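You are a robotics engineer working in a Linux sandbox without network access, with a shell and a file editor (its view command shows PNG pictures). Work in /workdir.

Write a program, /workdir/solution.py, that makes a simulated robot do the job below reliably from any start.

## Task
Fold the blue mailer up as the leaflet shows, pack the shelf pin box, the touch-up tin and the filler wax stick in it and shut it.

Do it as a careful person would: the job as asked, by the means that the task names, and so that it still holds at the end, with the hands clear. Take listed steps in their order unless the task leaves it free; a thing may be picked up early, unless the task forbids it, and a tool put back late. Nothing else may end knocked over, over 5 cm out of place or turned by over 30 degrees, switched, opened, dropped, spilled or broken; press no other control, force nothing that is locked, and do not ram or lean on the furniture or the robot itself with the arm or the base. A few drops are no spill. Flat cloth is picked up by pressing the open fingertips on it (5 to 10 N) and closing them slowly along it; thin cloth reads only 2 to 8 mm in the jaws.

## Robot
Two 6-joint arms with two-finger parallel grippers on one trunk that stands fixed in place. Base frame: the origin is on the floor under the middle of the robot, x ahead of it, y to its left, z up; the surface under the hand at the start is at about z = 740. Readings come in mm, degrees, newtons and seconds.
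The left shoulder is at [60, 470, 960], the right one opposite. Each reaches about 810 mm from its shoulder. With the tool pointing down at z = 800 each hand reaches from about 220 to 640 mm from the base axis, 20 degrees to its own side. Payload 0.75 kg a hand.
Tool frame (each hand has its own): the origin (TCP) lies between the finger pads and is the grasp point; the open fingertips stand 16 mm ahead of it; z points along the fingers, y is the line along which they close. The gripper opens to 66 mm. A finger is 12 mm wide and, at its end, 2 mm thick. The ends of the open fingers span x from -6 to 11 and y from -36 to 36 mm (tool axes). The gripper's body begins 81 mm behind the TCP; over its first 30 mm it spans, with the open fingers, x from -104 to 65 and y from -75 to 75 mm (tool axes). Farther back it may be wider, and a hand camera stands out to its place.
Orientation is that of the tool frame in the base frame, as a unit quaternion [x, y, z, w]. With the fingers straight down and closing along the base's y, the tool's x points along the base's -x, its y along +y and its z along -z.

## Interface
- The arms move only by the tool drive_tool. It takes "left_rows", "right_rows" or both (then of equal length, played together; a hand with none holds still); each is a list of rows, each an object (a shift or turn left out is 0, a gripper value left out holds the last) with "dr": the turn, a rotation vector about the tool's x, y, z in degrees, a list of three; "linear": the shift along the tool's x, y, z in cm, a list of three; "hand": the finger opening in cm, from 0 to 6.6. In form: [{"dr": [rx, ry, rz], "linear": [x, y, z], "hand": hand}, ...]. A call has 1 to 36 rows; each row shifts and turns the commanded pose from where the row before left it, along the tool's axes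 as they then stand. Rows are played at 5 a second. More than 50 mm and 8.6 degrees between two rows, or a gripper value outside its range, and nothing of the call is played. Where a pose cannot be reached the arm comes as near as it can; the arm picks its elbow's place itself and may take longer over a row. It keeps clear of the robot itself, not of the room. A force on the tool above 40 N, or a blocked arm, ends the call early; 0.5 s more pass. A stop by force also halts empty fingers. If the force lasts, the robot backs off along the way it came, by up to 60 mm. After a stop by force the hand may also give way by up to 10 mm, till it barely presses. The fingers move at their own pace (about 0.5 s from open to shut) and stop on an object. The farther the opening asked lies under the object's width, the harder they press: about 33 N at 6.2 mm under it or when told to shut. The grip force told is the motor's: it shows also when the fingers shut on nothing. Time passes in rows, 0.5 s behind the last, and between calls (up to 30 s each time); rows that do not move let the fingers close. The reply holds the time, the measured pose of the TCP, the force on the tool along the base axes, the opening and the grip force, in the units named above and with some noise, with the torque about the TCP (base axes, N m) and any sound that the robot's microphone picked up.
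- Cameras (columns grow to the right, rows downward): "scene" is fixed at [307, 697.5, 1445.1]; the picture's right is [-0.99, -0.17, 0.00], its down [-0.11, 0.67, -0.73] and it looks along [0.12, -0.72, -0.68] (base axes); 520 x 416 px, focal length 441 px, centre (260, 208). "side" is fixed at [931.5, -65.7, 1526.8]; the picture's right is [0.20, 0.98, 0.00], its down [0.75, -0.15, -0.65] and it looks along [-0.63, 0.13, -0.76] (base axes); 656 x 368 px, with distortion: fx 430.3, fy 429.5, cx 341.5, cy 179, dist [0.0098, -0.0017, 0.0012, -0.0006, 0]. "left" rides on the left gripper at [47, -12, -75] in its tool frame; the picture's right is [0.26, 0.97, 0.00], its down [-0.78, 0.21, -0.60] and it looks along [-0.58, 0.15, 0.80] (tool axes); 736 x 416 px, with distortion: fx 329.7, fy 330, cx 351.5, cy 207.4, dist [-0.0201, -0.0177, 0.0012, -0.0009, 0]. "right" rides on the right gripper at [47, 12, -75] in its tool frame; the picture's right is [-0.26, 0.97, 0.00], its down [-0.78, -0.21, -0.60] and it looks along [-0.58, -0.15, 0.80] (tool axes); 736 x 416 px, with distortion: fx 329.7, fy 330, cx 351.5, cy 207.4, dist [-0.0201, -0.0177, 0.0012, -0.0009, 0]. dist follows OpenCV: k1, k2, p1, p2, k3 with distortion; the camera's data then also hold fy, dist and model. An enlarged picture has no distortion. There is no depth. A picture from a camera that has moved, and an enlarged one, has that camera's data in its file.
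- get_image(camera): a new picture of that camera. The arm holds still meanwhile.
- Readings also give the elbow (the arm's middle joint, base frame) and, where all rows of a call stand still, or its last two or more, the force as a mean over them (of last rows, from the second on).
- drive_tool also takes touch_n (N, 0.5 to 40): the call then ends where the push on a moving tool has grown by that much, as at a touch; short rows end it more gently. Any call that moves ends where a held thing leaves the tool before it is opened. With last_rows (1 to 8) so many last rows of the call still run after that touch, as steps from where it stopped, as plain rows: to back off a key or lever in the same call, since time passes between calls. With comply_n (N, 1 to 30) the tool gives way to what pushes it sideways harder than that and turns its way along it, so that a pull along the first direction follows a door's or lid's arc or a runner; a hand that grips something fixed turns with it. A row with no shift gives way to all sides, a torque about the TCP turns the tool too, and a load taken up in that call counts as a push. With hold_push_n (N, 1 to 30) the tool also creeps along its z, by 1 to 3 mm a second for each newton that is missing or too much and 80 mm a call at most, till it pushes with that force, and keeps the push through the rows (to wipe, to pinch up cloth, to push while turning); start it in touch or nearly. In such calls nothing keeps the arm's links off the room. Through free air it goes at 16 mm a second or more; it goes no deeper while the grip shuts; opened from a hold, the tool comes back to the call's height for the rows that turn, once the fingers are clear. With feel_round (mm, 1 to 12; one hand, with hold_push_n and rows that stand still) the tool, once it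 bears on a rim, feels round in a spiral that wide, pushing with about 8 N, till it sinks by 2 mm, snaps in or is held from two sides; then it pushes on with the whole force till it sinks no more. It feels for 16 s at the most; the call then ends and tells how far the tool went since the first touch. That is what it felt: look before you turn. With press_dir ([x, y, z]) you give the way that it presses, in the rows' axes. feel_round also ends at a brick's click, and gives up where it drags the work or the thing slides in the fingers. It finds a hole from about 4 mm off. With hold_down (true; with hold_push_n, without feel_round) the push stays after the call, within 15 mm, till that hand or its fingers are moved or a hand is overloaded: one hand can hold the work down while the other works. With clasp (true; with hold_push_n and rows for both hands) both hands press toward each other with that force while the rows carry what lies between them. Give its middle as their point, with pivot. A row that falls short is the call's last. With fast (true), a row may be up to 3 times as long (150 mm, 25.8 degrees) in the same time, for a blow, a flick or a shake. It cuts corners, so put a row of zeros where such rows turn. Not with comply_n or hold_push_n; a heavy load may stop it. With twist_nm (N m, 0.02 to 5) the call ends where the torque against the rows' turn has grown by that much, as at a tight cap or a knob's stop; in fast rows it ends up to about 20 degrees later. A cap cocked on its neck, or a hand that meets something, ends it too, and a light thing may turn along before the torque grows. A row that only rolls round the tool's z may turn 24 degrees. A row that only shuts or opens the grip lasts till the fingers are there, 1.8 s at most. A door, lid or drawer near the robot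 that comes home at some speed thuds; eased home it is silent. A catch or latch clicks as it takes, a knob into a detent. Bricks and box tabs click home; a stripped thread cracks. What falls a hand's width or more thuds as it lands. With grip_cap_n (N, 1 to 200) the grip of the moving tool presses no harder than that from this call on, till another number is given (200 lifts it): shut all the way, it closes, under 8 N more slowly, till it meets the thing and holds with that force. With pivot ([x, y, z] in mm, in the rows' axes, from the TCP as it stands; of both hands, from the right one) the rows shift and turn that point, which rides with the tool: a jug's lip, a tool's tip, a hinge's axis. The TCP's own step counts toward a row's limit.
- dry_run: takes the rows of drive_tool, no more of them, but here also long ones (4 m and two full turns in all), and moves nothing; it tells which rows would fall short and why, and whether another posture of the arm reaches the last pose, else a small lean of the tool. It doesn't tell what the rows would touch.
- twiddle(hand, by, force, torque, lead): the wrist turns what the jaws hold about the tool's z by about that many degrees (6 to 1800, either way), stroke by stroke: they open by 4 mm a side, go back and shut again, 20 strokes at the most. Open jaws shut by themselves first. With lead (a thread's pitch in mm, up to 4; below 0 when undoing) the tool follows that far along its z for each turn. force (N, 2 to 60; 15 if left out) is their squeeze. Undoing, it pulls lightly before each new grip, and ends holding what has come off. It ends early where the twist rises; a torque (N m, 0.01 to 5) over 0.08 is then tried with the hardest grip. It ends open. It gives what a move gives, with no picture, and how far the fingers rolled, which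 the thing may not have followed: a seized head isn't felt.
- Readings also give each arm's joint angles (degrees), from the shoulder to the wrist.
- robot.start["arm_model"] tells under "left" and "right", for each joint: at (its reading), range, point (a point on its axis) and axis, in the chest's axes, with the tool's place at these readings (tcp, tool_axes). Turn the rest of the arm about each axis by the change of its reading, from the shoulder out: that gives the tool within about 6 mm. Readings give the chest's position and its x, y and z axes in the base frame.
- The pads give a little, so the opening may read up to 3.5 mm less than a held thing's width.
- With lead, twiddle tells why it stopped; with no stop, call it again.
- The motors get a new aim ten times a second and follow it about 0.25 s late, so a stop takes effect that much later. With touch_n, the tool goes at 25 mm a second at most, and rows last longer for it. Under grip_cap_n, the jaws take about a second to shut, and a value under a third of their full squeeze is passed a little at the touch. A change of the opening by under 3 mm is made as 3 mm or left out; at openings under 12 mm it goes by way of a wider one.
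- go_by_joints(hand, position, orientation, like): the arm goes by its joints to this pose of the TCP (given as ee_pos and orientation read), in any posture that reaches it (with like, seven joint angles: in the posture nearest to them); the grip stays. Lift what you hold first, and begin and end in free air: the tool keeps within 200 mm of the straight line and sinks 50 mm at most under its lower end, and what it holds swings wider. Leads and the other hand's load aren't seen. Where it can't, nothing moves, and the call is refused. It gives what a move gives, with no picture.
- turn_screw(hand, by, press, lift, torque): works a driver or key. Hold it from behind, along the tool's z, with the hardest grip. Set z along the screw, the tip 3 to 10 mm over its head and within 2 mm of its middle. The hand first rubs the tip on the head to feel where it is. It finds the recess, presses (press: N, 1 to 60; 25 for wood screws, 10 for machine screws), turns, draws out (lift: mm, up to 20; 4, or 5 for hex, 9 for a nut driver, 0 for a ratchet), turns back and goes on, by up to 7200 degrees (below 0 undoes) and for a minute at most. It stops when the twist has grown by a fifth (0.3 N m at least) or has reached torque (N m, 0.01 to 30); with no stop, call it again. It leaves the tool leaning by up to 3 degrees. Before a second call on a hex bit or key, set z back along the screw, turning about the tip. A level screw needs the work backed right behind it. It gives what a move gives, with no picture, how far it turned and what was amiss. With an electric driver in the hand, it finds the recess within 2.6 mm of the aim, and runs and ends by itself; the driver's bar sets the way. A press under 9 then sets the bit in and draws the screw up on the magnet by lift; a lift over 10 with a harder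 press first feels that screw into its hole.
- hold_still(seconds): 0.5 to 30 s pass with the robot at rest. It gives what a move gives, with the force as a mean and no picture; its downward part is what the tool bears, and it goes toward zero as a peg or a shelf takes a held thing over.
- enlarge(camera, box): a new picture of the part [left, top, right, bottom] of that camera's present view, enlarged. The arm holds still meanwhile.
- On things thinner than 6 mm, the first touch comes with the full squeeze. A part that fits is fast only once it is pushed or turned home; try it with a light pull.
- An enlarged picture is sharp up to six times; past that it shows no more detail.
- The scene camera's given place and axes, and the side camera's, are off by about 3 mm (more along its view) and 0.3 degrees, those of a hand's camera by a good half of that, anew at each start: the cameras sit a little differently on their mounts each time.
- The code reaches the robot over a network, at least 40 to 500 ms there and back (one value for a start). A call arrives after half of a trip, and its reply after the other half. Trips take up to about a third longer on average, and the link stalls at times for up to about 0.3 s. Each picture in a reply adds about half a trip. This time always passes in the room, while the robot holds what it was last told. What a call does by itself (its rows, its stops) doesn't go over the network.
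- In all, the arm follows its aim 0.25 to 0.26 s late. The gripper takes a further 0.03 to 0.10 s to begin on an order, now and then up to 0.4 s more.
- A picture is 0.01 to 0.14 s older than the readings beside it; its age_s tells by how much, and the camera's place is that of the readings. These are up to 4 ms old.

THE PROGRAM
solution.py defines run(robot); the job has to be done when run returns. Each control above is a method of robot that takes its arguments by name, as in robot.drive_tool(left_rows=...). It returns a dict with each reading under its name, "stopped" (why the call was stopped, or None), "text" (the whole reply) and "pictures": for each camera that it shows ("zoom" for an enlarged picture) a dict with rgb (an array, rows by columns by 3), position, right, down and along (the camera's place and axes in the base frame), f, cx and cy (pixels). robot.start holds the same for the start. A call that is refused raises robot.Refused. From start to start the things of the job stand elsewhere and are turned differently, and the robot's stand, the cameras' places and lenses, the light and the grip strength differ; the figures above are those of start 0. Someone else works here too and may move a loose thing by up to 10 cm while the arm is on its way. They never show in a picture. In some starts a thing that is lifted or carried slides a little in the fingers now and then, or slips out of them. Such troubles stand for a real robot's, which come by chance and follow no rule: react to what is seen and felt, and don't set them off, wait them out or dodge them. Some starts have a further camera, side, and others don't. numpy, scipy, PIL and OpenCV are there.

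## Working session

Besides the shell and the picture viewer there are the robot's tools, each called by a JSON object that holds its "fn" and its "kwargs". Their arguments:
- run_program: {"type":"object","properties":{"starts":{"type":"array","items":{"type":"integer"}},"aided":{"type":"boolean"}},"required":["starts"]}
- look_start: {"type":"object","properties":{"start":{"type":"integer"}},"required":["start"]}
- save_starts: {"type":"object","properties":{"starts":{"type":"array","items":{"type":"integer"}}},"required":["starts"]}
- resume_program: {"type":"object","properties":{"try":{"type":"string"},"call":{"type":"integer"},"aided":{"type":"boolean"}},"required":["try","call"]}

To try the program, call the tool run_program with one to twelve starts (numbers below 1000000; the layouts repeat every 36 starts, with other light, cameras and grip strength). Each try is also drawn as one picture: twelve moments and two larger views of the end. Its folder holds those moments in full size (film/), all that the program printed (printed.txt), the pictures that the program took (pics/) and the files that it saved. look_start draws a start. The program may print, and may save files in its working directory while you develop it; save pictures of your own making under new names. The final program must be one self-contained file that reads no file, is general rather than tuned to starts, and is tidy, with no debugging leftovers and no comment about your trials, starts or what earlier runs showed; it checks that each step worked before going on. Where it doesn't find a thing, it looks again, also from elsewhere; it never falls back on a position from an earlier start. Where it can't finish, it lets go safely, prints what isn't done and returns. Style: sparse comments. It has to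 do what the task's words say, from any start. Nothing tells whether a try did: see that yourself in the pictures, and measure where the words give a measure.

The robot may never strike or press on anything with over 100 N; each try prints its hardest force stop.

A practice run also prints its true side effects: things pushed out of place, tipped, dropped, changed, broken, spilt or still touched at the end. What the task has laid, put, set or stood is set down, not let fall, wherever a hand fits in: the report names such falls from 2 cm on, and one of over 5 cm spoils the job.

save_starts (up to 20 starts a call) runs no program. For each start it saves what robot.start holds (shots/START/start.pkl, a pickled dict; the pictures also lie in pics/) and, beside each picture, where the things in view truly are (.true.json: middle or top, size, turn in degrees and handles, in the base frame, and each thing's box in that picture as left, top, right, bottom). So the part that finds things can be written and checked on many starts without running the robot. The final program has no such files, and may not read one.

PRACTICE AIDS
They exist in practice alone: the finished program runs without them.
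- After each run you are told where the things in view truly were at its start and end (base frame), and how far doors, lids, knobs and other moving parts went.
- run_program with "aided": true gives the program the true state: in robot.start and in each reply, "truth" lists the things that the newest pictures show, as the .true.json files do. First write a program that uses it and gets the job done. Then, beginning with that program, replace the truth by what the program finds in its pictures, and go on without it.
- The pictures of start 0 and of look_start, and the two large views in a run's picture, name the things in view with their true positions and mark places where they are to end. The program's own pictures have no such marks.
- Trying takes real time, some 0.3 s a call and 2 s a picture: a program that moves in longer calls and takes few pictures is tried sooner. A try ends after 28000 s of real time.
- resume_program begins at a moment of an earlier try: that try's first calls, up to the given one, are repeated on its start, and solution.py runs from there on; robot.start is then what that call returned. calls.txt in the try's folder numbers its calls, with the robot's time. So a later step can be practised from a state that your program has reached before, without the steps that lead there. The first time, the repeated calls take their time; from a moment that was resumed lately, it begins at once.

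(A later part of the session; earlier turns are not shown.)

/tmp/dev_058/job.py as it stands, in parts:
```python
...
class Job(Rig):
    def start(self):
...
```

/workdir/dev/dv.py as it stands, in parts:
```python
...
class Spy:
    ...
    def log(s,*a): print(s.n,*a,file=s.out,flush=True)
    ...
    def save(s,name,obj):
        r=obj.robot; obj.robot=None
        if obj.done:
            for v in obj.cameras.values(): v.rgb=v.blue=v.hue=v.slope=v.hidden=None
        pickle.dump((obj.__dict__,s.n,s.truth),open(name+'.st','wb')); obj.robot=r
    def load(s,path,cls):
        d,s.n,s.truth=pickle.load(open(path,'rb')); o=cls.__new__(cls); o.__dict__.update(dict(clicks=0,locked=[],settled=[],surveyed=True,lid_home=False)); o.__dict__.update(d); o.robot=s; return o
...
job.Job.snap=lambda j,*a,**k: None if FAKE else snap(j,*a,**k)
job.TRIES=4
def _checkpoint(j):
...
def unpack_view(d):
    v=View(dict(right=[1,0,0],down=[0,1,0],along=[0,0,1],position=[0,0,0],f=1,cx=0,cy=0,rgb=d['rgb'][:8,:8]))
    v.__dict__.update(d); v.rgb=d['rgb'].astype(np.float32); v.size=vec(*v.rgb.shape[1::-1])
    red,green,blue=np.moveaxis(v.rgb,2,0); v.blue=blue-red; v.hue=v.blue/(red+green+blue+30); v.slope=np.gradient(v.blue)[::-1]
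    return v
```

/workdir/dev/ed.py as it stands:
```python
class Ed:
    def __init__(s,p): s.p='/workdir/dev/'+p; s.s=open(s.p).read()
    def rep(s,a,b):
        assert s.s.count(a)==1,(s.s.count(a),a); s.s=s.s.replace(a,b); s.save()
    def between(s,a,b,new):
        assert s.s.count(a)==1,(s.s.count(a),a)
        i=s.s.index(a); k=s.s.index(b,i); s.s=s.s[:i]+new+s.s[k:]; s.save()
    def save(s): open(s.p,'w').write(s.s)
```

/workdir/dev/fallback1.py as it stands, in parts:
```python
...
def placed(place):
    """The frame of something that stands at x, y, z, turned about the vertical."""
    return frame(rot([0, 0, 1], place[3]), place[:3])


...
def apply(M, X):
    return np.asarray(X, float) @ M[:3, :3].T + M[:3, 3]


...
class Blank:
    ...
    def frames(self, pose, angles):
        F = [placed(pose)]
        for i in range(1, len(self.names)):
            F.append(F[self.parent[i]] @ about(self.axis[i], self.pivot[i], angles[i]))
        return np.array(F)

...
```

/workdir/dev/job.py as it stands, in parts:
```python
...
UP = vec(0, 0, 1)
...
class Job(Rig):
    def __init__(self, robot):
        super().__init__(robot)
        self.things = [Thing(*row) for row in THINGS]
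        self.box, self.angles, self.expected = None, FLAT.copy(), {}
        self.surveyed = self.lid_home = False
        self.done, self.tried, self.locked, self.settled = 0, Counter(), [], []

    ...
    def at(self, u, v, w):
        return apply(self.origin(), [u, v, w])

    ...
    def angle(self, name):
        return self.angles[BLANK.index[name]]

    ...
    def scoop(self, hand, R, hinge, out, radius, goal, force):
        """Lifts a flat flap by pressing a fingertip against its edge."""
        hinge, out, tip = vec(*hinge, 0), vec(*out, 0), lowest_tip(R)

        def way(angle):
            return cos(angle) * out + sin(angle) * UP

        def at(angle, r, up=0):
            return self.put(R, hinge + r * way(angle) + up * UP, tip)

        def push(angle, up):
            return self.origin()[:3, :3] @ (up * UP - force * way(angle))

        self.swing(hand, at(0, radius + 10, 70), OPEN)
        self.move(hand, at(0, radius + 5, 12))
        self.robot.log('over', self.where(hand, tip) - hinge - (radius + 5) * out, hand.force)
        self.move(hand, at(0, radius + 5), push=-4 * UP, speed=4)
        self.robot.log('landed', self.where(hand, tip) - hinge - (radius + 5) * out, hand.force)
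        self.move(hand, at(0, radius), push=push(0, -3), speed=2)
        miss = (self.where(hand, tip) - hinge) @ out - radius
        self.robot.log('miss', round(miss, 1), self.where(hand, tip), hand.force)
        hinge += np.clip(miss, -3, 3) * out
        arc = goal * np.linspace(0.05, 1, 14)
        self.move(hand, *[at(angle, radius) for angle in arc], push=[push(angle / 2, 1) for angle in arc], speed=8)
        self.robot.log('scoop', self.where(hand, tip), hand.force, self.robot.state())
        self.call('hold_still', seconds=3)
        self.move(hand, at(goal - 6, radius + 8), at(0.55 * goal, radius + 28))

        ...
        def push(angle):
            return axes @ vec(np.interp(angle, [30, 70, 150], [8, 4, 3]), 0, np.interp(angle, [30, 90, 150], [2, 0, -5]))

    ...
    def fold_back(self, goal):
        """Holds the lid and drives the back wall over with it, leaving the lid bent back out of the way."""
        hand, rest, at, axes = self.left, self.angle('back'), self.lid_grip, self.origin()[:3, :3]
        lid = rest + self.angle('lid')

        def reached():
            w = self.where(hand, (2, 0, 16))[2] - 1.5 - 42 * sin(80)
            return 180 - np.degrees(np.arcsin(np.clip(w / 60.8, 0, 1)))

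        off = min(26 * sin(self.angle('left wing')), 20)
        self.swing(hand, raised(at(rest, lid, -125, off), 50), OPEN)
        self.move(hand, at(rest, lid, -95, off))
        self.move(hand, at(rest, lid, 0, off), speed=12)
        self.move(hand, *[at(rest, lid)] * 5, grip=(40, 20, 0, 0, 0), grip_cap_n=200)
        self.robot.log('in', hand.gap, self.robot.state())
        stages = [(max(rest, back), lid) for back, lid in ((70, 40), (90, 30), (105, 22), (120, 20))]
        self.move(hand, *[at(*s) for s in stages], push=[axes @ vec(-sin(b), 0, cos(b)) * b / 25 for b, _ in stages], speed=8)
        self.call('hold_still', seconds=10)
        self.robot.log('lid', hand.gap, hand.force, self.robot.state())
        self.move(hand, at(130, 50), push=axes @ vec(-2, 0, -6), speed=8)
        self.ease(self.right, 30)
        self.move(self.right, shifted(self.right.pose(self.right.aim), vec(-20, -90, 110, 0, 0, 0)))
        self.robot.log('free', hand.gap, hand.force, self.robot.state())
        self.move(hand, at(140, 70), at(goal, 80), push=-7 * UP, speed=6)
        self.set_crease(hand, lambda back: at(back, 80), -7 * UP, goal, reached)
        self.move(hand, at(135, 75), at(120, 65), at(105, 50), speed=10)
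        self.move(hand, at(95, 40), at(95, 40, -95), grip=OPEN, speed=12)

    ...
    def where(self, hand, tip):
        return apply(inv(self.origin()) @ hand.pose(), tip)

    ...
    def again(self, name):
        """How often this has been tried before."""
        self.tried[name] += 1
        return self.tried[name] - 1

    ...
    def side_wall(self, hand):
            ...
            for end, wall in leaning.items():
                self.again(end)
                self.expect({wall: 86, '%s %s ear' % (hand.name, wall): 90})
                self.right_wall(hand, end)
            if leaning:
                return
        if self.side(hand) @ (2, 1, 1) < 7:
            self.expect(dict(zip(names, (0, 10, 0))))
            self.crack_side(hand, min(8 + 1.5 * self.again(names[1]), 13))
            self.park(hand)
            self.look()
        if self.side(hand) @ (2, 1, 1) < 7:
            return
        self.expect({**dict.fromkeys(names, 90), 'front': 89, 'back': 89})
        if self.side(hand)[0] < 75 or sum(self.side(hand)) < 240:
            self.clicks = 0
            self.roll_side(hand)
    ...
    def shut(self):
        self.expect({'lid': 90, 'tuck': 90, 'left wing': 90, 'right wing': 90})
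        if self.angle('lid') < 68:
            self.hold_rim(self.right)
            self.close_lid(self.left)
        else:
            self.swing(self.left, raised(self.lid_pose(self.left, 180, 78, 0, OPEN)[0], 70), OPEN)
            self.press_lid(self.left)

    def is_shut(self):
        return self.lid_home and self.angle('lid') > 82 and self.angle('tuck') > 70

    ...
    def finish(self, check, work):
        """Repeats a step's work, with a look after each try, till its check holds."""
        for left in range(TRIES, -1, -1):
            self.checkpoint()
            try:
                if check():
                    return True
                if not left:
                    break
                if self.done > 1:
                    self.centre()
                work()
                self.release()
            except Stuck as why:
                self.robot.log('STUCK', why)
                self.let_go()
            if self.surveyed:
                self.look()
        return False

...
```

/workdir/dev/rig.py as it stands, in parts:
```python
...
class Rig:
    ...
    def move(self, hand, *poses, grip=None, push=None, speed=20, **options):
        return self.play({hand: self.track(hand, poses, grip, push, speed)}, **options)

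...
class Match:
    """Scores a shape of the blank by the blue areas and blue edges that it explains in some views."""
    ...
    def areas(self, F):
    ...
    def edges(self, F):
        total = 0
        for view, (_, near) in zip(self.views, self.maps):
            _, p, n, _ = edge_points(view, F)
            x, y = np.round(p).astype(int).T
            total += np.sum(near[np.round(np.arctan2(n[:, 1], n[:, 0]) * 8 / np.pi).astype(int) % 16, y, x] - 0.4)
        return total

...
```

```bash
cd /workdir; cat > /tmp/e.py <<'E'
import sys; sys.path.insert(0,'/workdir/dev')
from ed import Ed
e=Ed('job.py')
e.between("""        self.move(hand, at(0, radius + 5, 12))
        self.robot.log('over'""","        hinge += np.clip(miss","""        for down in (4, 7, 10):
            self.move(hand, at(0, radius + 5, 12))
            self.move(hand, at(0, radius + 5), push=-(down + 1) * UP, speed=4)
            table = self.where(hand, tip)[2]
            self.move(hand, at(0, radius), push=push(0, -down), speed=2)
            point = self.where(hand, tip)
            miss = (point - hinge) @ out - radius
            self.robot.log('miss', round(miss, 1), round(table, 1), point, hand.force)
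            if miss > -4 and point[2] < table + 1.2:
                break
            self.move(hand, at(0, radius + 5, 2))
""")
e.rep("min(8 + 1.5 * self.again(names[1]), 13)","min(10 + 1.5 * self.again(names[1]), 14)")
E
python3 /tmp/e.py; cat > /tmp/t.py <<'E'
import sys,glob; sys.path.insert(0,'/workdir/dev')
from dv import *
I=BLANK.index
for d in sorted(glob.glob('/workdir/runs/06[678]*')+glob.glob('/workdir/runs/07[02]*')):
    fs=sorted(glob.glob(d+'/v*.pkl'))
    for f in fs:
        p=pickle.load(open(f,'rb'))
        if p['expected'].get(I['lid'])!=90: continue
        views=[unpack_view(v) for v in p['views']]; m=Match(views,p['box'][:3]+(0,0,40))
        a=p['angles'].copy(); a[[I['tuck'],I['left wing'],I['right wing']]]=92; a[[I['front'],I['back']]]=90
        A=[];E=[]
        for lid in (91,86,82,78,74,70,60,50):
            a[I['lid']]=lid; F=BLANK.frames(p['box'],a); A.append(m.areas(F)/60); E.append(m.edges(F))
        print(f[14:],len(views),'A',np.round(np.array(A[1:])-A[0]).astype(int),'E',np.round(np.array(E[1:])-E[0]).astype(int),p['truth'].get('lid',{}).get('now'))
E
python3 /tmp/t.py
```

```text
066_start38/v055.pkl 4 A [   0    6  -10  -36  -60 -113 -158] E [  -5   53   39  -17  -88 -115 -111] 79.6
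066_start38/v056.pkl 4 A [   0   -6  -27  -53  -79 -131 -172] E [   1   18  -16  -68 -138 -171 -131] 91.4
066_start38/v057.pkl 4 A [   0   -6  -27  -54  -79 -130 -170] E [   0   18  -15  -68 -139 -166 -128] 91.5
066_start38/v058.pkl 4 A [   0   -6  -26  -53  -79 -131 -171] E [   1   17  -16  -65 -141 -169 -134] 91.5
067_start41/v051.pkl 4 A [   0   -2  -15  -35  -53  -87 -108] E [   0    9   22  -50  -95 -134  -87] 91.3
068_start40/v025.pkl 4 A [   0   -5  -23  -45  -66 -111 -143] E [ -10   -8  -44  -72 -104 -148 -138] 91.3
070_start43/v063.pkl 4 A [   0   -9  -33  -57  -79 -116 -158] E [ -16  -15  -45  -89 -112 -118 -136] 91.3
070_start45/v049.pkl 4 A [   0   -8  -24  -47  -67 -104 -142] E [ -16  -18  -19  -65  -91 -102  -77] 91.4
070_start46/v049.pkl 4 A [  -2  -14  -35  -58  -80 -119 -142] E [-12 -29 -21 -65 -93 -99 -85] 91.3
072_start44/v053.pkl 3 A [   0   -4  -18  -38  -56  -94 -119] E [  -7  -13  -22  -68  -96 -123  -97] 91.3
072_start52/v060.pkl 3 A [   0   -2  -16  -34  -52  -87 -110] E [  -1  -18  -14  -65  -96 -130  -99] 91.3
072_start55/v058.pkl 3 A [  0  -2 -17 -37 -55 -84 -98] E [  0  12  19 -39 -73 -82 -73] 91.3
072_start55/v065.pkl 3 A [  0  -2 -13 -30 -43 -66 -88] E [ -1  33  32 -19 -49 -63 -73] 91.5
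072_start65/v055.pkl 3 A [   0   -5  -21  -42  -61 -103 -133] E [  2   1   3 -45 -77 -99 -89] 91.3
```

```bash
cd /workdir; cat > /tmp/e.py <<'E'
import sys; sys.path.insert(0,'/workdir/dev')
from ed import Ed
e=Ed('job.py')
e.rep("self.lid_home and self.angle('lid') > 82 and","self.lid_home and self.angle('lid') > 76 and")
e.rep("                if self.done > 1:\n","                if self.done > 1 and self.angle('lid') < 20:\n")
E
python3 /tmp/e.py; python3 dev/fake.py | head -2; cat > dev/mixed.sh <<'E'
#!/bin/bash
cat > /workdir/solution.py <<F
import sys; sys.path.insert(0,'/workdir/dev')
from dv import *
from job import *
def run(robot):
    spy=Spy(robot); spy.log('CAMS',list(robot.start['pictures']))
    if int(robot.start['left_ee_pos'][0])%2: robot.start['pictures'].pop('side',None); spy.log('NOSIDE')
    Job(spy).run()
F
E
chmod +x dev/mixed.sh; dev/mixed.sh; sed -i 's/^job.TRIES=4$/job.TRIES=5/' dev/dv.py
cat > dev/s.sh <<'E'
#!/bin/bash
# one-line-per-start summary of troubles
for d in /workdir/runs/$1*; do echo "## $(basename $d) $(grep -c NOSIDE $d/log.txt | sed 's/1/noside/;s/0//') steps: $(grep == $d/log.txt | awk '{printf "%s ",$1}') $(cut -c1-60 $d/printed.txt | tail -1)"; grep -E "STUCK|OFF|REFUSED|passed its" $d/log.txt | cut -c1-${2:-110}; done
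E
chmod +x dev/s.sh
```

```text
left [  -4.  -16.   37.  -46.   12. -156.] [ 63.  64. 146. 133. 111. 140.] step 13.9
right [   7.   -9.   54.  -19.   19. -155.] [ 61.  60. 141. 132. 109. 140.] step 11.3
```

{"fn": "run_program", "kwargs": {"starts": [48,47,49,50,51,53], "aided": true}}

```text
start 48: the program ran to its end; ended at 1336 s after 528 calls; force stops 0; side effects: none; picture: runs/074_start48/film.png
truly, at the start (base frame, mm): blue mailer middle [352.0, 4.0, 741.0], turned -52.0 degrees; shelf pin box middle [446.0, 296.0, 749.0], turned -82.0 degrees; blue mailer inside top [355.0, 7.0, 743.0], turned -52.0 degrees; touch-up tin middle [593.0, 373.0, 749.0], turned -77.0 degrees; filler wax stick middle [609.0, -150.0, 748.0], turned -34.0 degrees; blue mailer right front ear middle [357.0, -137.0, 741.0], turned to -0.0 degrees (shut 90.0, open 0.0); blue mailer front wall middle [286.0, -48.0, 741.0], turned to 0.0 degrees (shut 90.0, open 0.0); blue mailer right outer wall middle [429.0, -93.0, 741.0], turned to -0.0 degrees (shut 90.0, open 0.0); blue mailer right wall top middle [450.0, -120.0, 741.0], turned to 0.0 degrees (shut 90.0, open 0.0); blue mailer right inner wall middle [470.0, -146.0, 741.0], turned to 0.0 degrees (shut 90.0, open 0.0); blue mailer right back ear middle [488.0, -34.0, 741.0], turned to 0.0 degrees (shut 90.0, open 0.0); blue mailer back wall middle [419.0, 56.0, 741.0], turned to -0.0 degrees (shut 90.0, open 0.0); blue mailer left front ear middle [217.0, 42.0, 741.0], turned to -0.0 degrees (shut 90.0, open 0.0); blue mailer left lid wing middle [420.0, 190.0, 741.0], turned to 0.0 degrees (shut 90.0, open 0.0); blue mailer left outer wall middle [276.0, 102.0, 741.0], turned to -0.0 degrees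 (shut 90.0, open 0.0); blue mailer left back ear middle [347.0, 145.0, 741.0], turned to 0.0 degrees (shut 90.0, open 0.0)
truly, at the end (base frame, mm): blue mailer middle [360.0, 9.0, 741.0], turned -90.0 degrees; shelf pin box middle [361.0, 45.0, 752.0], turned 179.0 degrees; blue mailer inside top [364.0, 9.0, 743.0], turned -90.0 degrees; touch-up tin middle [362.0, -45.0, 752.0], turned -156.0 degrees; filler wax stick middle [366.0, 2.0, 751.0], turned -1.0 degrees; blue mailer left wall top middle [360.0, 100.0, 802.0], turned to 90.7 degrees (shut 90.0, open 0.0); blue mailer right wall top middle [359.0, -81.0, 802.0], turned to 93.3 degrees (shut 90.0, open 0.0); blue mailer left front ear middle [330.0, 100.0, 771.0], turned to 89.5 degrees (shut 90.0, open 0.0); blue mailer left outer wall middle [360.0, 103.0, 772.0], turned to 89.5 degrees (shut 90.0, open 0.0); blue mailer right front ear middle [328.0, -81.0, 771.0], turned to 89.6 degrees (shut 90.0, open 0.0); blue mailer left lid wing middle [361.0, 89.0, 778.0], turned to 94.7 degrees (shut 90.0, open 0.0); blue mailer right outer wall middle [359.0, -84.0, 772.0], turned to 89.6 degrees (shut 90.0, open 0.0); blue mailer left inner wall middle [360.0, 96.0, 772.0], turned to 88.6 degrees (shut 90.0, open 0.0); blue mailer right lid wing middle [360.0, -72.0, 778.0], turned to 92.1 degrees (shut 90.0, open 0.0); blue mailer right inner wall middle [359.0, -77.0, 772.0], turned to 86.0 degrees (shut 90.0, open 0.0); blue mailer left back ear middle [390.0, 99.0, 770.0], turned to 89.5 degrees (shut 90.0, open 0.0)
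truly, parts that move: blue mailer right front ear turns from 90 (shut) to 0 (open) degrees: -0 at the start, -50.6 to 161.5 on the way, 89.6 at the end; blue mailer front wall turns from 90 (shut) to 0 (open) degrees: 0 at the start, 0 to 152.6 on the way, 89.2 at the end; blue mailer right outer wall turns from 90 (shut) to 0 (open) degrees: -0 at the start, -0 to 90.5 on the way, 89.6 at the end; blue mailer right wall top turns from 90 (shut) to 0 (open) degrees: 0 at the start, 0 to 98.3 on the way, 93.3 at the end; blue mailer right inner wall turns from 90 (shut) to 0 (open) degrees: 0 at the start, 0 to 108.2 on the way, 86 at the end; blue mailer right back ear turns from 90 (shut) to 0 (open) degrees: 0 at the start, -33.1 to 145.9 on the way, 89.5 at the end; blue mailer back wall turns from 90 (shut) to 0 (open) degrees: -0 at the start, -0.1 to 159 on the way, 91.2 at the end; blue mailer left front ear turns from 90 (shut) to 0 (open) degrees: -0 at the start, -50.6 to 156.8 on the way, 89.5 at the end

start 47: the program ran to its end; ended at 1283 s after 516 calls; force stops 0; side effects: none; picture: runs/074_start47/film.png
truly, at the start (base frame, mm): blue mailer middle [341.0, 45.0, 741.0], turned -102.0 degrees; shelf pin box middle [446.0, 408.0, 749.0], turned -74.0 degrees; blue mailer inside top [345.0, 44.0, 743.0], turned -102.0 degrees; touch-up tin middle [534.0, 333.0, 749.0], turned -79.0 degrees; filler wax stick middle [391.0, -260.0, 748.0], turned -41.0 degrees; blue mailer right outer wall middle [316.0, -76.0, 741.0], turned to -0.0 degrees (shut 90.0, open 0.0); blue mailer right front ear middle [236.0, -49.0, 741.0], turned to -0.0 degrees (shut 90.0, open 0.0); blue mailer right wall top middle [309.0, -110.0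, 741.0], turned to 0.0 degrees (shut 90.0, open 0.0); blue mailer right inner wall middle [302.0, -142.0, 741.0], turned to 0.0 degrees (shut 90.0, open 0.0); blue mailer right back ear middle [399.0, -84.0, 741.0], turned to 0.0 degrees (shut 90.0, open 0.0); blue mailer front wall middle [259.0, 62.0, 741.0], turned to 0.0 degrees (shut 90.0, open 0.0); blue mailer left inner wall middle [380.0, 232.0, 741.0], turned to 0.0 degrees (shut 90.0, open 0.0); blue mailer left wall top middle [374.0, 199.0, 741.0], turned to 0.0 degrees (shut 90.0, open 0.0); blue mailer left outer wall middle [367.0, 166.0, 741.0], turned to -0.0 degrees (shut 90.0, open 0.0); blue mailer back wall middle [424.0, 27.0, 741.0], turned to -0.0 degrees (shut 90.0, open 0.0); blue mailer left front ear middle [283.0, 173.0, 741.0], turned to -0.0 degrees (shut 90.0, open 0.0)
truly, at the end (base frame, mm): blue mailer middle [346.0, 7.0, 741.0], turned -89.0 degrees; shelf pin box middle [349.0, 44.0, 752.0], turned -177.0 degrees; blue mailer inside top [350.0, 7.0, 743.0], turned -89.0 degrees; touch-up tin middle [347.0, -43.0, 752.0], turned -152.0 degrees; filler wax stick middle [353.0, 1.0, 751.0], turned 2.0 degrees; blue mailer left wall top middle [344.0, 97.0, 802.0], turned to 92.1 degrees (shut 90.0, open 0.0); blue mailer right wall top middle [348.0, -84.0, 802.0], turned to 92.4 degrees (shut 90.0, open 0.0); blue mailer left front ear middle [313.0, 96.0, 771.0], turned to 89.5 degrees (shut 90.0, open 0.0); blue mailer left outer wall middle [344.0, 100.0, 772.0], turned to 89.6 degrees (shut 90.0, open 0.0); blue mailer right front ear middle [318.0, -84.0, 771.0], turned to 89.6 degrees (shut 90.0, open 0.0); blue mailer left lid wing middle [345.0, 87.0, 778.0], turned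 to 94.0 degrees (shut 90.0, open 0.0); blue mailer right outer wall middle [348.0, -87.0, 772.0], turned to 89.6 degrees (shut 90.0, open 0.0); blue mailer left inner wall middle [344.0, 93.0, 772.0], turned to 87.2 degrees (shut 90.0, open 0.0); blue mailer right lid wing middle [349.0, -74.0, 778.0], turned to 93.4 degrees (shut 90.0, open 0.0); blue mailer right inner wall middle [348.0, -80.0, 772.0], turned to 87.0 degrees (shut 90.0, open 0.0); blue mailer left back ear middle [374.0, 97.0, 770.0], turned to 89.5 degrees (shut 90.0, open 0.0)
truly, parts that move: blue mailer right outer wall turns from 90 (shut) to 0 (open) degrees: -0 at the start, -0 to 90.4 on the way, 89.6 at the end; blue mailer right front ear turns from 90 (shut) to 0 (open) degrees: -0 at the start, -65.8 to 163.7 on the way, 89.6 at the end; blue mailer right wall top turns from 90 (shut) to 0 (open) degrees: 0 at the start, -0.4 to 98.8 on the way, 92.4 at the end; blue mailer right inner wall turns from 90 (shut) to 0 (open) degrees: 0 at the start, 0 to 108.3 on the way, 87 at the end; blue mailer right back ear turns from 90 (shut) to 0 (open) degrees: 0 at the start, -34.6 to 141 on the way, 89.5 at the end; blue mailer front wall turns from 90 (shut) to 0 (open) degrees: 0 at the start, 0 to 157.3 on the way, 89.2 at the end; blue mailer left inner wall turns from 90 (shut) to 0 (open) degrees: 0 at the start, 0 to 109.7 on the way, 87.2 at the end; blue mailer left wall top turns from 90 (shut) to 0 (open) degrees: 0 at the start, 0 to 98.5 on the way, 92.1 at the end

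start 49: the program ran to its end; ended at 1394 s after 530 calls; force stops 0; side effects: none; picture: runs/074_start49/film.png
truly, at the start (base frame, mm): blue mailer middle [306.0, 43.0, 741.0], turned -94.0 degrees; shelf pin box middle [528.0, 277.0, 749.0], turned -79.0 degrees; blue mailer inside top [310.0, 42.0, 743.0], turned -94.0 degrees; touch-up tin middle [507.0, 395.0, 749.0], turned -135.0 degrees; filler wax stick middle [519.0, -258.0, 748.0], turned -17.0 degrees; blue mailer right outer wall middle [296.0, -81.0, 741.0], turned to -0.0 degrees (shut 90.0, open 0.0); blue mailer right front ear middle [214.0, -64.0, 741.0], turned to -0.0 degrees (shut 90.0, open 0.0); blue mailer right wall top middle [294.0, -115.0, 741.0], turned to 0.0 degrees (shut 90.0, open 0.0); blue mailer front wall middle [222.0, 49.0, 741.0], turned to 0.0 degrees (shut 90.0, open 0.0); blue mailer right back ear middle [380.0, -77.0, 741.0], turned to 0.0 degrees (shut 90.0, open 0.0); blue mailer right inner wall middle [291.0, -148.0, 741.0], turned to 0.0 degrees (shut 90.0, open 0.0); blue mailer back wall middle [390.0, 36.0, 741.0], turned to -0.0 degrees (shut 90.0, open 0.0); blue mailer right lid wing middle [465.0, -74.0, 741.0], turned to 0.0 degrees (shut 90.0, open 0.0); blue mailer lid middle [473.0, 30.0, 741.0], turned to -0.0 degrees (shut 90.0, open 0.0); blue mailer left outer wall middle [315.0, 166.0, 741.0], turned to -0.0 degrees (shut 90.0, open 0.0); blue mailer left front ear middle [231.0, 162.0, 741.0], turned to -0.0 degrees (shut 90.0, open 0.0)
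truly, at the end (base frame, mm): blue mailer middle [350.0, 13.0, 741.0], turned -90.0 degrees; shelf pin box middle [353.0, 50.0, 752.0], turned 179.0 degrees; blue mailer inside top [354.0, 13.0, 743.0], turned -90.0 degrees; touch-up tin middle [351.0, -35.0, 752.0], turned 145.0 degrees; filler wax stick middle [356.0, 9.0, 751.0], turned 0.0 degrees; blue mailer left wall top middle [350.0, 103.0, 802.0], turned to 92.7 degrees (shut 90.0, open 0.0); blue mailer right wall top middle [349.0, -77.0, 802.0], turned to 93.0 degrees (shut 90.0, open 0.0); blue mailer left front ear middle [320.0, 104.0, 771.0], turned to 89.5 degrees (shut 90.0, open 0.0); blue mailer left outer wall middle [350.0, 107.0, 772.0], turned to 89.6 degrees (shut 90.0, open 0.0); blue mailer left lid wing middle [351.0, 94.0, 778.0], turned to 92.8 degrees (shut 90.0, open 0.0); blue mailer left inner wall middle [350.0, 100.0, 772.0], turned to 86.6 degrees (shut 90.0, open 0.0); blue mailer right front ear middle [318.0, -77.0, 771.0], turned to 89.8 degrees (shut 90.0, open 0.0); blue mailer right outer wall middle [349.0, -80.0, 772.0], turned to 89.6 degrees (shut 90.0, open 0.0); blue mailer right lid wing middle [350.0, -68.0, 778.0], turned to 93.2 degrees (shut 90.0, open 0.0); blue mailer left back ear middle [380.0, 103.0, 770.0], turned to 89.5 degrees (shut 90.0, open 0.0); blue mailer right inner wall middle [349.0, -73.0, 772.0], turned to 86.3 degrees (shut 90.0, open 0.0)
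truly, parts that move: blue mailer right outer wall turns from 90 (shut) to 0 (open) degrees: -0 at the start, -0 to 90.5 on the way, 89.6 at the end; blue mailer right front ear turns from 90 (shut) to 0 (open) degrees: -0 at the start, -62.2 to 164.1 on the way, 89.8 at the end; blue mailer right wall top turns from 90 (shut) to 0 (open) degrees: 0 at the start, -1.3 to 98.4 on the way, 93 at the end; blue mailer front wall turns from 90 (shut) to 0 (open) degrees: 0 at the start, 0 to 156.2 on the way, 89.2 at the end; blue mailer right back ear turns from 90 (shut) to 0 (open) degrees: 0 at the start, -57.1 to 146.1 on the way, 89.5 at the end; blue mailer right inner wall turns from 90 (shut) to 0 (open) degrees: 0 at the start, 0 to 109.1 on the way, 86.3 at the end; blue mailer back wall turns from 90 (shut) to 0 (open) degrees: -0 at the start, -0 to 161.6 on the way, 91.2 at the end; blue mailer right lid wing turns from 90 (shut) to 0 (open) degrees: 0 at the start, 0 to 156 on the way, 93.2 at the end

start 50: the program ran to its end; ended at 1583 s after 545 calls; force stops 0; side effects: none; picture: runs/074_start50/film.png
truly, at the start (base frame, mm): blue mailer middle [305.0, 98.0, 741.0], turned -102.0 degrees; shelf pin box middle [379.0, 404.0, 749.0], turned -95.0 degrees; blue mailer inside top [308.0, 97.0, 743.0], turned -102.0 degrees; touch-up tin middle [543.0, 321.0, 749.0], turned -81.0 degrees; filler wax stick middle [500.0, -193.0, 748.0], turned -5.0 degrees; blue mailer left inner wall middle [343.0, 285.0, 741.0], turned to 0.0 degrees (shut 90.0, open 0.0); blue mailer left wall top middle [337.0, 253.0, 741.0], turned to 0.0 degrees (shut 90.0, open 0.0); blue mailer left outer wall middle [330.0, 220.0, 741.0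], turned to -0.0 degrees (shut 90.0, open 0.0); blue mailer left front ear middle [246.0, 226.0, 741.0], turned to -0.0 degrees (shut 90.0, open 0.0); blue mailer left back ear middle [409.0, 193.0, 741.0], turned to 0.0 degrees (shut 90.0, open 0.0); blue mailer right outer wall middle [279.0, -23.0, 741.0], turned to -0.0 degrees (shut 90.0, open 0.0); blue mailer right wall top middle [273.0, -56.0, 741.0], turned to 0.0 degrees (shut 90.0, open 0.0); blue mailer right back ear middle [363.0, -30.0, 741.0], turned to 0.0 degrees (shut 90.0, open 0.0); blue mailer right inner wall middle [266.0, -89.0, 741.0], turned to 0.0 degrees (shut 90.0, open 0.0); blue mailer right front ear middle [200.0, 4.0, 741.0], turned to -0.0 degrees (shut 90.0, open 0.0); blue mailer back wall middle [387.0, 81.0, 741.0], turned to -0.0 degrees (shut 90.0, open 0.0)
truly, at the end (base frame, mm): blue mailer middle [349.0, 12.0, 741.0], turned -89.0 degrees; shelf pin box middle [349.0, 49.0, 752.0], turned -179.0 degrees; blue mailer inside top [353.0, 12.0, 743.0], turned -89.0 degrees; touch-up tin middle [353.0, -34.0, 752.0], turned -149.0 degrees; filler wax stick middle [353.0, 5.0, 751.0], turned 0.0 degrees; blue mailer left wall top middle [348.0, 103.0, 803.0], turned to 89.7 degrees (shut 90.0, open 0.0); blue mailer right wall top middle [350.0, -78.0, 802.0], turned to 93.3 degrees (shut 90.0, open 0.0); blue mailer left front ear middle [317.0, 102.0, 771.0], turned to 89.5 degrees (shut 90.0, open 0.0); blue mailer left outer wall middle [348.0, 106.0, 772.0], turned to 89.5 degrees (shut 90.0, open 0.0); blue mailer left lid wing middle [349.0, 93.0, 778.0], turned to 92.8 degrees (shut 90.0, open 0.0); blue mailer left inner wall middle [348.0, 99.0, 773.0], turned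 to 89.6 degrees (shut 90.0, open 0.0); blue mailer left back ear middle [378.0, 103.0, 770.0], turned to 89.5 degrees (shut 90.0, open 0.0); blue mailer right front ear middle [319.0, -78.0, 771.0], turned to 89.7 degrees (shut 90.0, open 0.0); blue mailer right outer wall middle [350.0, -81.0, 772.0], turned to 89.6 degrees (shut 90.0, open 0.0); blue mailer right inner wall middle [350.0, -74.0, 772.0], turned to 86.0 degrees (shut 90.0, open 0.0); blue mailer right lid wing middle [351.0, -54.0, 784.0], turned to 134.1 degrees (shut 90.0, open 0.0)
truly, parts that move: blue mailer left inner wall turns from 90 (shut) to 0 (open) degrees: 0 at the start, 0 to 109.6 on the way, 89.6 at the end; blue mailer left wall top turns from 90 (shut) to 0 (open) degrees: 0 at the start, -1.6 to 99.3 on the way, 89.7 at the end; blue mailer left outer wall turns from 90 (shut) to 0 (open) degrees: -0 at the start, -0 to 90.4 on the way, 89.5 at the end; blue mailer left front ear turns from 90 (shut) to 0 (open) degrees: -0 at the start, -55.6 to 157.7 on the way, 89.5 at the end; blue mailer left back ear turns from 90 (shut) to 0 (open) degrees: 0 at the start, -67.6 to 145.5 on the way, 89.5 at the end; blue mailer right outer wall turns from 90 (shut) to 0 (open) degrees: -0 at the start, -0 to 90.4 on the way, 89.6 at the end; blue mailer right wall top turns from 90 (shut) to 0 (open) degrees: 0 at the start, 0 to 98.3 on the way, 93.3 at the end; blue mailer right back ear turns from 90 (shut) to 0 (open) degrees: 0 at the start, -34.2 to 143.4 on the way, 89.5 at the end

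start 51: the program ran to its end; ended at 1324 s after 516 calls; force stops 0; side effects: none; picture: runs/074_start51/film.png
truly, at the start (base frame, mm): blue mailer middle [298.0, 91.0, 741.0], turned -84.0 degrees; shelf pin box middle [374.0, 378.0, 749.0], turned -63.0 degrees; blue mailer inside top [302.0, 91.0, 743.0], turned -84.0 degrees; touch-up tin middle [580.0, 381.0, 749.0], turned -100.0 degrees; filler wax stick middle [478.0, -282.0, 748.0], turned -6.0 degrees; blue mailer right outer wall middle [311.0, -33.0, 741.0], turned to -0.0 degrees (shut 90.0, open 0.0); blue mailer right back ear middle [392.0, -14.0, 741.0], turned to 0.0 degrees (shut 90.0, open 0.0); blue mailer right wall top middle [314.0, -66.0, 741.0], turned to 0.0 degrees (shut 90.0, open 0.0); blue mailer right inner wall middle [317.0, -99.0, 741.0], turned to 0.0 degrees (shut 90.0, open 0.0); blue mailer right front ear middle [227.0, -31.0, 741.0], turned to -0.0 degrees (shut 90.0, open 0.0); blue mailer right lid wing middle [476.0, 3.0, 741.0], turned to 0.0 degrees (shut 90.0, open 0.0); blue mailer back wall middle [383.0, 99.0, 741.0], turned to -0.0 degrees (shut 90.0, open 0.0); blue mailer front wall middle [215.0, 82.0, 741.0], turned to 0.0 degrees (shut 90.0, open 0.0); blue mailer lid middle [465.0, 107.0, 741.0], turned to -0.0 degrees (shut 90.0, open 0.0); blue mailer left inner wall middle [280.0, 281.0, 741.0], turned to 0.0 degrees (shut 90.0, open 0.0); blue mailer left back ear middle [370.0, 212.0, 741.0], turned to 0.0 degrees (shut 90.0, open 0.0)
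truly, at the end (base frame, mm): blue mailer middle [349.0, 9.0, 741.0], turned -89.0 degrees; shelf pin box middle [352.0, 45.0, 752.0], turned -179.0 degrees; blue mailer inside top [353.0, 9.0, 743.0], turned -89.0 degrees; touch-up tin middle [350.0, -34.0, 752.0], turned -179.0 degrees; filler wax stick middle [353.0, 7.0, 751.0], turned 1.0 degrees; blue mailer left wall top middle [347.0, 99.0, 803.0], turned to 89.9 degrees (shut 90.0, open 0.0); blue mailer right wall top middle [351.0, -82.0, 803.0], turned to 90.3 degrees (shut 90.0, open 0.0); blue mailer left front ear middle [316.0, 98.0, 771.0], turned to 89.5 degrees (shut 90.0, open 0.0); blue mailer left outer wall middle [347.0, 102.0, 772.0], turned to 89.5 degrees (shut 90.0, open 0.0); blue mailer right front ear middle [320.0, -82.0, 771.0], turned to 90.0 degrees (shut 90.0, open 0.0); blue mailer left lid wing middle [348.0, 89.0, 778.0], turned to 93.3 degrees (shut 90.0, open 0.0); blue mailer right outer wall middle [351.0, -85.0, 772.0], turned to 89.6 degrees (shut 90.0, open 0.0); blue mailer left inner wall middle [347.0, 95.0, 773.0], turned to 89.4 degrees (shut 90.0, open 0.0); blue mailer right lid wing middle [352.0, -72.0, 778.0], turned to 93.6 degrees (shut 90.0, open 0.0); blue mailer right inner wall middle [351.0, -78.0, 772.0], turned to 89.0 degrees (shut 90.0, open 0.0); blue mailer left back ear middle [376.0, 99.0, 770.0], turned to 89.5 degrees (shut 90.0, open 0.0)
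truly, parts that move: blue mailer right outer wall turns from 90 (shut) to 0 (open) degrees: -0 at the start, -0 to 90.6 on the way, 89.6 at the end; blue mailer right back ear turns from 90 (shut) to 0 (open) degrees: 0 at the start, -48.6 to 158.2 on the way, 90 at the end; blue mailer right wall top turns from 90 (shut) to 0 (open) degrees: 0 at the start, 0 to 98.8 on the way, 90.3 at the end; blue mailer right inner wall turns from 90 (shut) to 0 (open) degrees: 0 at the start, 0 to 109 on the way, 89 at the end; blue mailer right front ear turns from 90 (shut) to 0 (open) degrees: -0 at the start, -61.8 to 172 on the way, 90 at the end; blue mailer right lid wing turns from 90 (shut) to 0 (open) degrees: 0 at the start, 0 to 156.9 on the way, 93.6 at the end; blue mailer back wall turns from 90 (shut) to 0 (open) degrees: -0 at the start, -0 to 157.6 on the way, 91.2 at the end; blue mailer front wall turns from 90 (shut) to 0 (open) degrees: 0 at the start, 0 to 155.9 on the way, 89.2 at the end

start 53: the program ran to its end; ended at 1411 s after 508 calls; force stops 0; side effects: none; picture: runs/074_start53/film.png
truly, at the start (base frame, mm): blue mailer middle [319.0, 35.0, 741.0], turned -71.0 degrees; shelf pin box middle [273.0, 394.0, 749.0], turned -78.0 degrees; blue mailer inside top [323.0, 36.0, 743.0], turned -71.0 degrees; touch-up tin middle [574.0, 337.0, 749.0], turned -86.0 degrees; filler wax stick middle [532.0, -152.0, 748.0], turned 17.0 degrees; blue mailer right outer wall middle [359.0, -83.0, 741.0], turned to -0.0 degrees (shut 90.0, open 0.0); blue mailer right back ear middle [434.0, -46.0, 741.0], turned to 0.0 degrees (shut 90.0, open 0.0); blue mailer back wall middle [399.0, 62.0, 741.0], turned to -0.0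 degrees (shut 90.0, open 0.0); blue mailer right wall top middle [370.0, -115.0, 741.0], turned to 0.0 degrees (shut 90.0, open 0.0); blue mailer right front ear middle [277.0, -100.0, 741.0], turned to -0.0 degrees (shut 90.0, open 0.0); blue mailer front wall middle [239.0, 7.0, 741.0], turned to 0.0 degrees (shut 90.0, open 0.0); blue mailer right inner wall middle [381.0, -146.0, 741.0], turned to 0.0 degrees (shut 90.0, open 0.0); blue mailer right lid wing middle [512.0, -10.0, 741.0], turned to 0.0 degrees (shut 90.0, open 0.0); blue mailer lid middle [478.0, 89.0, 741.0], turned to -0.0 degrees (shut 90.0, open 0.0); blue mailer left outer wall middle [279.0, 152.0, 741.0], turned to -0.0 degrees (shut 90.0, open 0.0); blue mailer left back ear middle [361.0, 169.0, 741.0], turned to 0.0 degrees (shut 90.0, open 0.0)
truly, at the end (base frame, mm): blue mailer middle [344.0, 11.0, 741.0], turned -90.0 degrees; shelf pin box middle [347.0, 47.0, 752.0], turned -180.0 degrees; blue mailer inside top [348.0, 11.0, 743.0], turned -90.0 degrees; touch-up tin middle [347.0, -38.0, 752.0], turned -160.0 degrees; filler wax stick middle [353.0, 7.0, 751.0], turned 180.0 degrees; blue mailer left wall top middle [345.0, 101.0, 803.0], turned to 90.2 degrees (shut 90.0, open 0.0); blue mailer right wall top middle [344.0, -79.0, 802.0], turned to 93.1 degrees (shut 90.0, open 0.0); blue mailer left front ear middle [314.0, 101.0, 771.0], turned to 89.5 degrees (shut 90.0, open 0.0); blue mailer left outer wall middle [345.0, 104.0, 772.0], turned to 89.5 degrees (shut 90.0, open 0.0); blue mailer left lid wing middle [346.0, 92.0, 778.0], turned to 92.2 degrees (shut 90.0, open 0.0); blue mailer left inner wall middle [345.0, 97.0, 773.0], turned to 89.2 degrees (shut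 90.0, open 0.0); blue mailer right front ear middle [313.0, -79.0, 771.0], turned to 89.8 degrees (shut 90.0, open 0.0); blue mailer right outer wall middle [344.0, -83.0, 772.0], turned to 89.6 degrees (shut 90.0, open 0.0); blue mailer right lid wing middle [345.0, -70.0, 778.0], turned to 92.8 degrees (shut 90.0, open 0.0); blue mailer left back ear middle [374.0, 101.0, 770.0], turned to 89.5 degrees (shut 90.0, open 0.0); blue mailer right inner wall middle [344.0, -76.0, 772.0], turned to 86.3 degrees (shut 90.0, open 0.0)
truly, parts that move: blue mailer right outer wall turns from 90 (shut) to 0 (open) degrees: -0 at the start, -0 to 90.5 on the way, 89.6 at the end; blue mailer right back ear turns from 90 (shut) to 0 (open) degrees: 0 at the start, -47.1 to 145.8 on the way, 89.5 at the end; blue mailer back wall turns from 90 (shut) to 0 (open) degrees: -0 at the start, -0 to 159.7 on the way, 91.2 at the end; blue mailer right wall top turns from 90 (shut) to 0 (open) degrees: 0 at the start, 0 to 98.8 on the way, 93.1 at the end; blue mailer right front ear turns from 90 (shut) to 0 (open) degrees: -0 at the start, -61.8 to 166.2 on the way, 89.8 at the end; blue mailer front wall turns from 90 (shut) to 0 (open) degrees: 0 at the start, 0 to 155.9 on the way, 89.2 at the end; blue mailer right inner wall turns from 90 (shut) to 0 (open) degrees: 0 at the start, 0 to 109.5 on the way, 86.3 at the end; blue mailer right lid wing turns from 90 (shut) to 0 (open) degrees: 0 at the start, 0 to 155.5 on the way, 92.8 at the end
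```

```bash
cd /workdir; dev/s.sh 074; grep -h CAMS runs/074*/log.txt; sed -n '/== bending the right wing/,/== bending the left wing/p' runs/074_start50/log.txt | sed -E 's/ (lt|li|rt|ri)=[0-9]+//g; s/ +/ /g' | cut -c1-170;  sed -n '/== shutting/,$p' runs/074_start50/log.txt | sed -E 's/ (lt|li|rt|ri)=[0-9]+//g; s/ +/ /g' | cut -c1-170
```

```text
## 074_start47  steps: 0 55 89 136 191 226 246 314 360 378 404 430 451 472 494  
## 074_start48 noside steps: 0 48 104 159 211 230 249 337 381 398 422 446 466 486 507  
87 STUCK the filler wax stick is not in the fingers
## 074_start49 noside steps: 0 54 88 130 183 249 268 336 380 397 421 445 465 485 506  
## 074_start50 noside steps: 0 54 71 112 179 212 231 316 360 377 401 425 445 465 500  
474 STUCK the filler wax stick is not in the fingers
## 074_start51 noside steps: 0 54 88 128 180 199 246 314 360 386 410 434 454 474 495  
## 074_start53 noside steps: 0 50 84 126 178 230 249 314 361 378 402 426 446 466 487  
0 CAMS ['scene', 'right', 'left', 'side']
0 CAMS ['scene', 'right', 'left', 'side']
0 CAMS ['scene', 'right', 'left', 'side']
0 CAMS ['scene', 'right', 'left', 'side']
0 CAMS ['scene', 'right', 'left', 'side']
0 CAMS ['scene', 'right', 'left', 'side']
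377 == bending the right wing
383 flap 2.0 [-1.6 -1.1 1.2] T 361,7,-1 lid=-49
384 bent 2.0 [ -7.3 -10.7 -1.1] T 360,6,-2 lid=-48 tuck=58 rw=102
390 LOOK v27 [360.9 6. -1.8] 0.78 lid=-50 rw=56 err [0.9 0. 0.2] !front:91
393 wing 19.5 [-6.1 -6.5 2.9] T 360,6,-2 lid=-49 tuck=58 rw=155
394 held 19.5 [-2.4 -3. 1.7] T 360,7,-2 lid=-50 tuck=58 rw=156
401 LOOK v28 [360.9 4.9 -1.5] 0.75 lid=-55 rw=93 err [ 0.9 -2.1 0.5] 
401 == bending the left wing
500 == shutting the lid
506 lid 100.0 64.5 [ 8.2 -8. -1.2] 0 T 359,10,-2 lid=9 tuck=58 lw=93 rw=93
507 lid 136 64.5 [ 2.1 -1.2 2.3] 0 T 358,9,-2 lid=43 tuck=58 lw=93 rw=93
508 lid 137 44.2 [ 6.4 -6.8 -1. ] 0 T 358,9,-2 lid=44 tuck=58 lw=93 rw=93
509 lid 143 41.4 [-2.5 0.4 5.8] 0 T 359,9,-2 lid=55 tuck=118 lw=93 rw=93
510 lid 158 54.6 [-1.8 1.1 9.2] 0 T 359,9,-2 lid=63 tuck=113 lw=93 rw=93
511 lid 166 65.9 [ 1.8 1.2 -1.7] 0 T 359,9,-2 lid=68 tuck=104 lw=93 rw=93
513 lid 173 65.9 [-2.6 6.1 3.6] 0 T 353,11,-1 lid=77 tuck=100 lw=93 rw=93
515 shut [-17.9 19.1 74. ] [ 1.5 2.8 25.3] T 352,10,0 lid=78 tuck=99 lw=93 rw=94
521 LOOK v49 [349.4 10.9 0.6] 0.71 lid=79 tuck=92 lw=90 rw=88 err [ 1.4 -2.1 0.6] !rw:94 !ri:86
524 shut [-21. 15. 76.7] [-2.7 7.5 28.6] T 351,10,1 lid=80 tuck=97 lw=93 rw=97
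529 LOOK v50 [349.8 9.9 0.8] 0.66 lid=78 tuck=93 lw=91 rw=89 err [ 0.8 -2.1 -0.2] !rw:97 !ri:86
532 shut [-25.1 14.5 72.7] [-0.9 -2.7 18.5] T 350,10,1 lid=82 tuck=96 lw=93 rw=112
537 LOOK v51 [350.1 9.1 0.8] 0.66 lid=91 tuck=90 lw=71 rw=71 err [ 1.1 -1.9 -0.2] !lw:93 !rw:114 !ri:86
540 shut [-25.5 17.9 58.6] [-0.9 -0.9 12.3] T 349,12,1 lw=93 rw=134
545 LOOK v52 [350.1 10.2 0.7] 0.64 lid=97 tuck=90 lw=76 rw=76 err [ 1.1 -1.8 -0.3] !lw:93 !rw:134 !ri:86
```

```bash
cd /workdir; sed -n '/== packing the touch/,/== shutting/p' runs/074_start50/log.txt | sed -E 's/ !?(lt|li|rt|ri)[=:][0-9]+//g; s/ +/ /g' | cut -c1-120; python3 - <<'E'
import sys,glob,pickle; sys.path.insert(0,'/workdir/dev')
from dv import *
for d in sorted(glob.glob('/workdir/runs/07[024]*')):
    out=[]
    for f in sorted(glob.glob(d+'/v*.pkl'))[-8:]:
        p=pickle.load(open(f,'rb')); T=p['truth']; m=T['blue mailer']; B=inv(placed([*m['centre'][:2],740,m['yaw']+90]))
        if p['expected'].get(3)==90 and out: break
        X=[apply(B,T[n]['centre'])[:2].round() for n in ('shelf pin box','touch-up tin','filler wax stick')]
        if all(abs(x[1])<90 for x in X): out=X+[round(T[k]['now']) for k in ('left wing','right wing')]
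    print(d[14:],*out)
E
```

```text
445 == packing the touch-up tin
447 see i36 touch left 0.89 [543. 319. 0.] err [ 0. -2.] 0
450 see i37 touch left 0.93 [542. 320. 0.] err [-1. -1.] 0
452 down [0.8 2. 0.3] [2.2 0.1 1.7]
453 grip 46.9
455 see i38 touch left 0.62 [359. -42. 0.] err [ 2.2 -4.1] 0
455 slide [-0.1 -4. 0. ]
457 set [-2.4 0.9 -2.1] [-1.2 1.2 5. ] 46.9
463 LOOK v39 [359.6 5.4 -1.9] 0.77 err [ 0.6 -1.6 0.1] 
465 see i40 touch left 0.9 [356. -38. 0.] err [ 1.1 -2.6] 0
465 == packing the filler wax stick
468 see i41 fille right 0.86 [ 504. -195. 174.] err [ 4. -2.] -1
471 see i42 fille right 0.87 [ 500. -195. 174.] err [ 0. -2.] -1
473 down [-3.3 0.5 1.5] [0.7 0.7 2.4]
474 grip 0.0
474 STUCK the filler wax stick is not in the fingers
480 LOOK v43 [359.7 5.3 -1.8] 0.77 err [ 0.7 -1.7 0.2] 
482 see i44 fille right 0.81 [ 553. -221. 174.] err [ 6. -2.] 0
485 see i45 fille right 0.86 [ 544. -220. 174.] err [-3. -1.] 0
487 down [-4.6 -1.6 -2.5] [-1.7 -1.2 2.1]
488 grip 19.5
490 see i46 fille right 0.82 [370. 1. 177.] err [-2.7 -1.3] -2
490 slide [ 6. -0.2 -0. ]
492 set [-2.7 2.1 -0.9] [-2.1 -0.9 1.7] 19.5
498 LOOK v47 [360. 7.7 -1.6] 0.77 err [ 1. -1.3 0.4] 
500 see i48 fille right 0.81 [364. 2. 0.] err [ 1.9 -1.3] 2
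500 == shutting the lid
070_start43 [ 3. 36.] [ -2. -49.] [ 6. -5.] 94 95
070_start44
070_start45 [ 3. 38.] [ -1. -48.] [ 5. -6.] 94 97
070_start46 [ 4. 38.] [ -4. -48.] [ 6. -3.] 87 93
072_start44 [ 2. 36.] [ -1. -50.] [ 8. -6.] 91 94
072_start48
072_start52 [ 1. 37.] [ -2. -49.] [ 4. -4.] 94 93
072_start55 [ 3. 36.] [  3. -50.] [10. -5.] 89 94
072_start65 [ 1. 36.] [ -3. -50.] [ 6. -6.] 92 94
074_start47 [ 3. 37.] [ -2. -49.] [ 5. -5.] 94 94
074_start48 [-1. 35.] [  1. -54.] [ 5. -8.] 95 94
074_start49 [ 2. 37.] [  2. -48.] [ 5. -4.] 93 93
074_start50 [-1. 37.] [ -1. -60.] [ 3. -6.] 93 93
074_start51 [ 4. 36.] [ -1. -42.] [ 3. -1.] 93 94
074_start53 [ 2. 37.] [  2. -47.] [ 7. -4.] 92 93
```

```bash
cd /workdir; python3 - <<'E'
import sys,glob,pickle; sys.path.insert(0,'/workdir/dev')
from dv import *
for f in ('s445','s465','s480','s498','s500'):
    try: d,n,T=pickle.load(open(f'/workdir/runs/074_start50/{f}.st','rb'))
    except Exception as e: continue
    print(f,[T[n]['centre'] for n in ('blue mailer','shelf pin box','touch-up tin','filler wax stick')])
ims=[]
for k in (40,46,48):
    p=pickle.load(open(f'/workdir/runs/074_start50/i{k:03d}.pkl','rb')); ims.append(p['views'][0]['rgb'][20:330,180:620])
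Image.fromarray(np.hstack(ims)).save('/tmp/a.png')
E
```

```text
s445 [[361.0, 7.0, 741.0], [360.0, 43.0, 752.0], [543.0, 321.0, 749.0], [500.0, -193.0, 748.0]]
s465 [[359.0, 7.0, 741.0], [359.0, 43.0, 752.0], [355.0, -35.0, 752.0], [500.0, -193.0, 748.0]]
s480 [[359.0, 7.0, 741.0], [359.0, 43.0, 752.0], [355.0, -35.0, 752.0], [547.0, -219.0, 748.0]]
s498 [[359.0, 9.0, 741.0], [359.0, 46.0, 752.0], [356.0, -51.0, 752.0], [362.0, 3.0, 751.0]]
s500 [[359.0, 9.0, 741.0], [359.0, 46.0, 752.0], [356.0, -51.0, 752.0], [362.0, 3.0, 751.0]]
```

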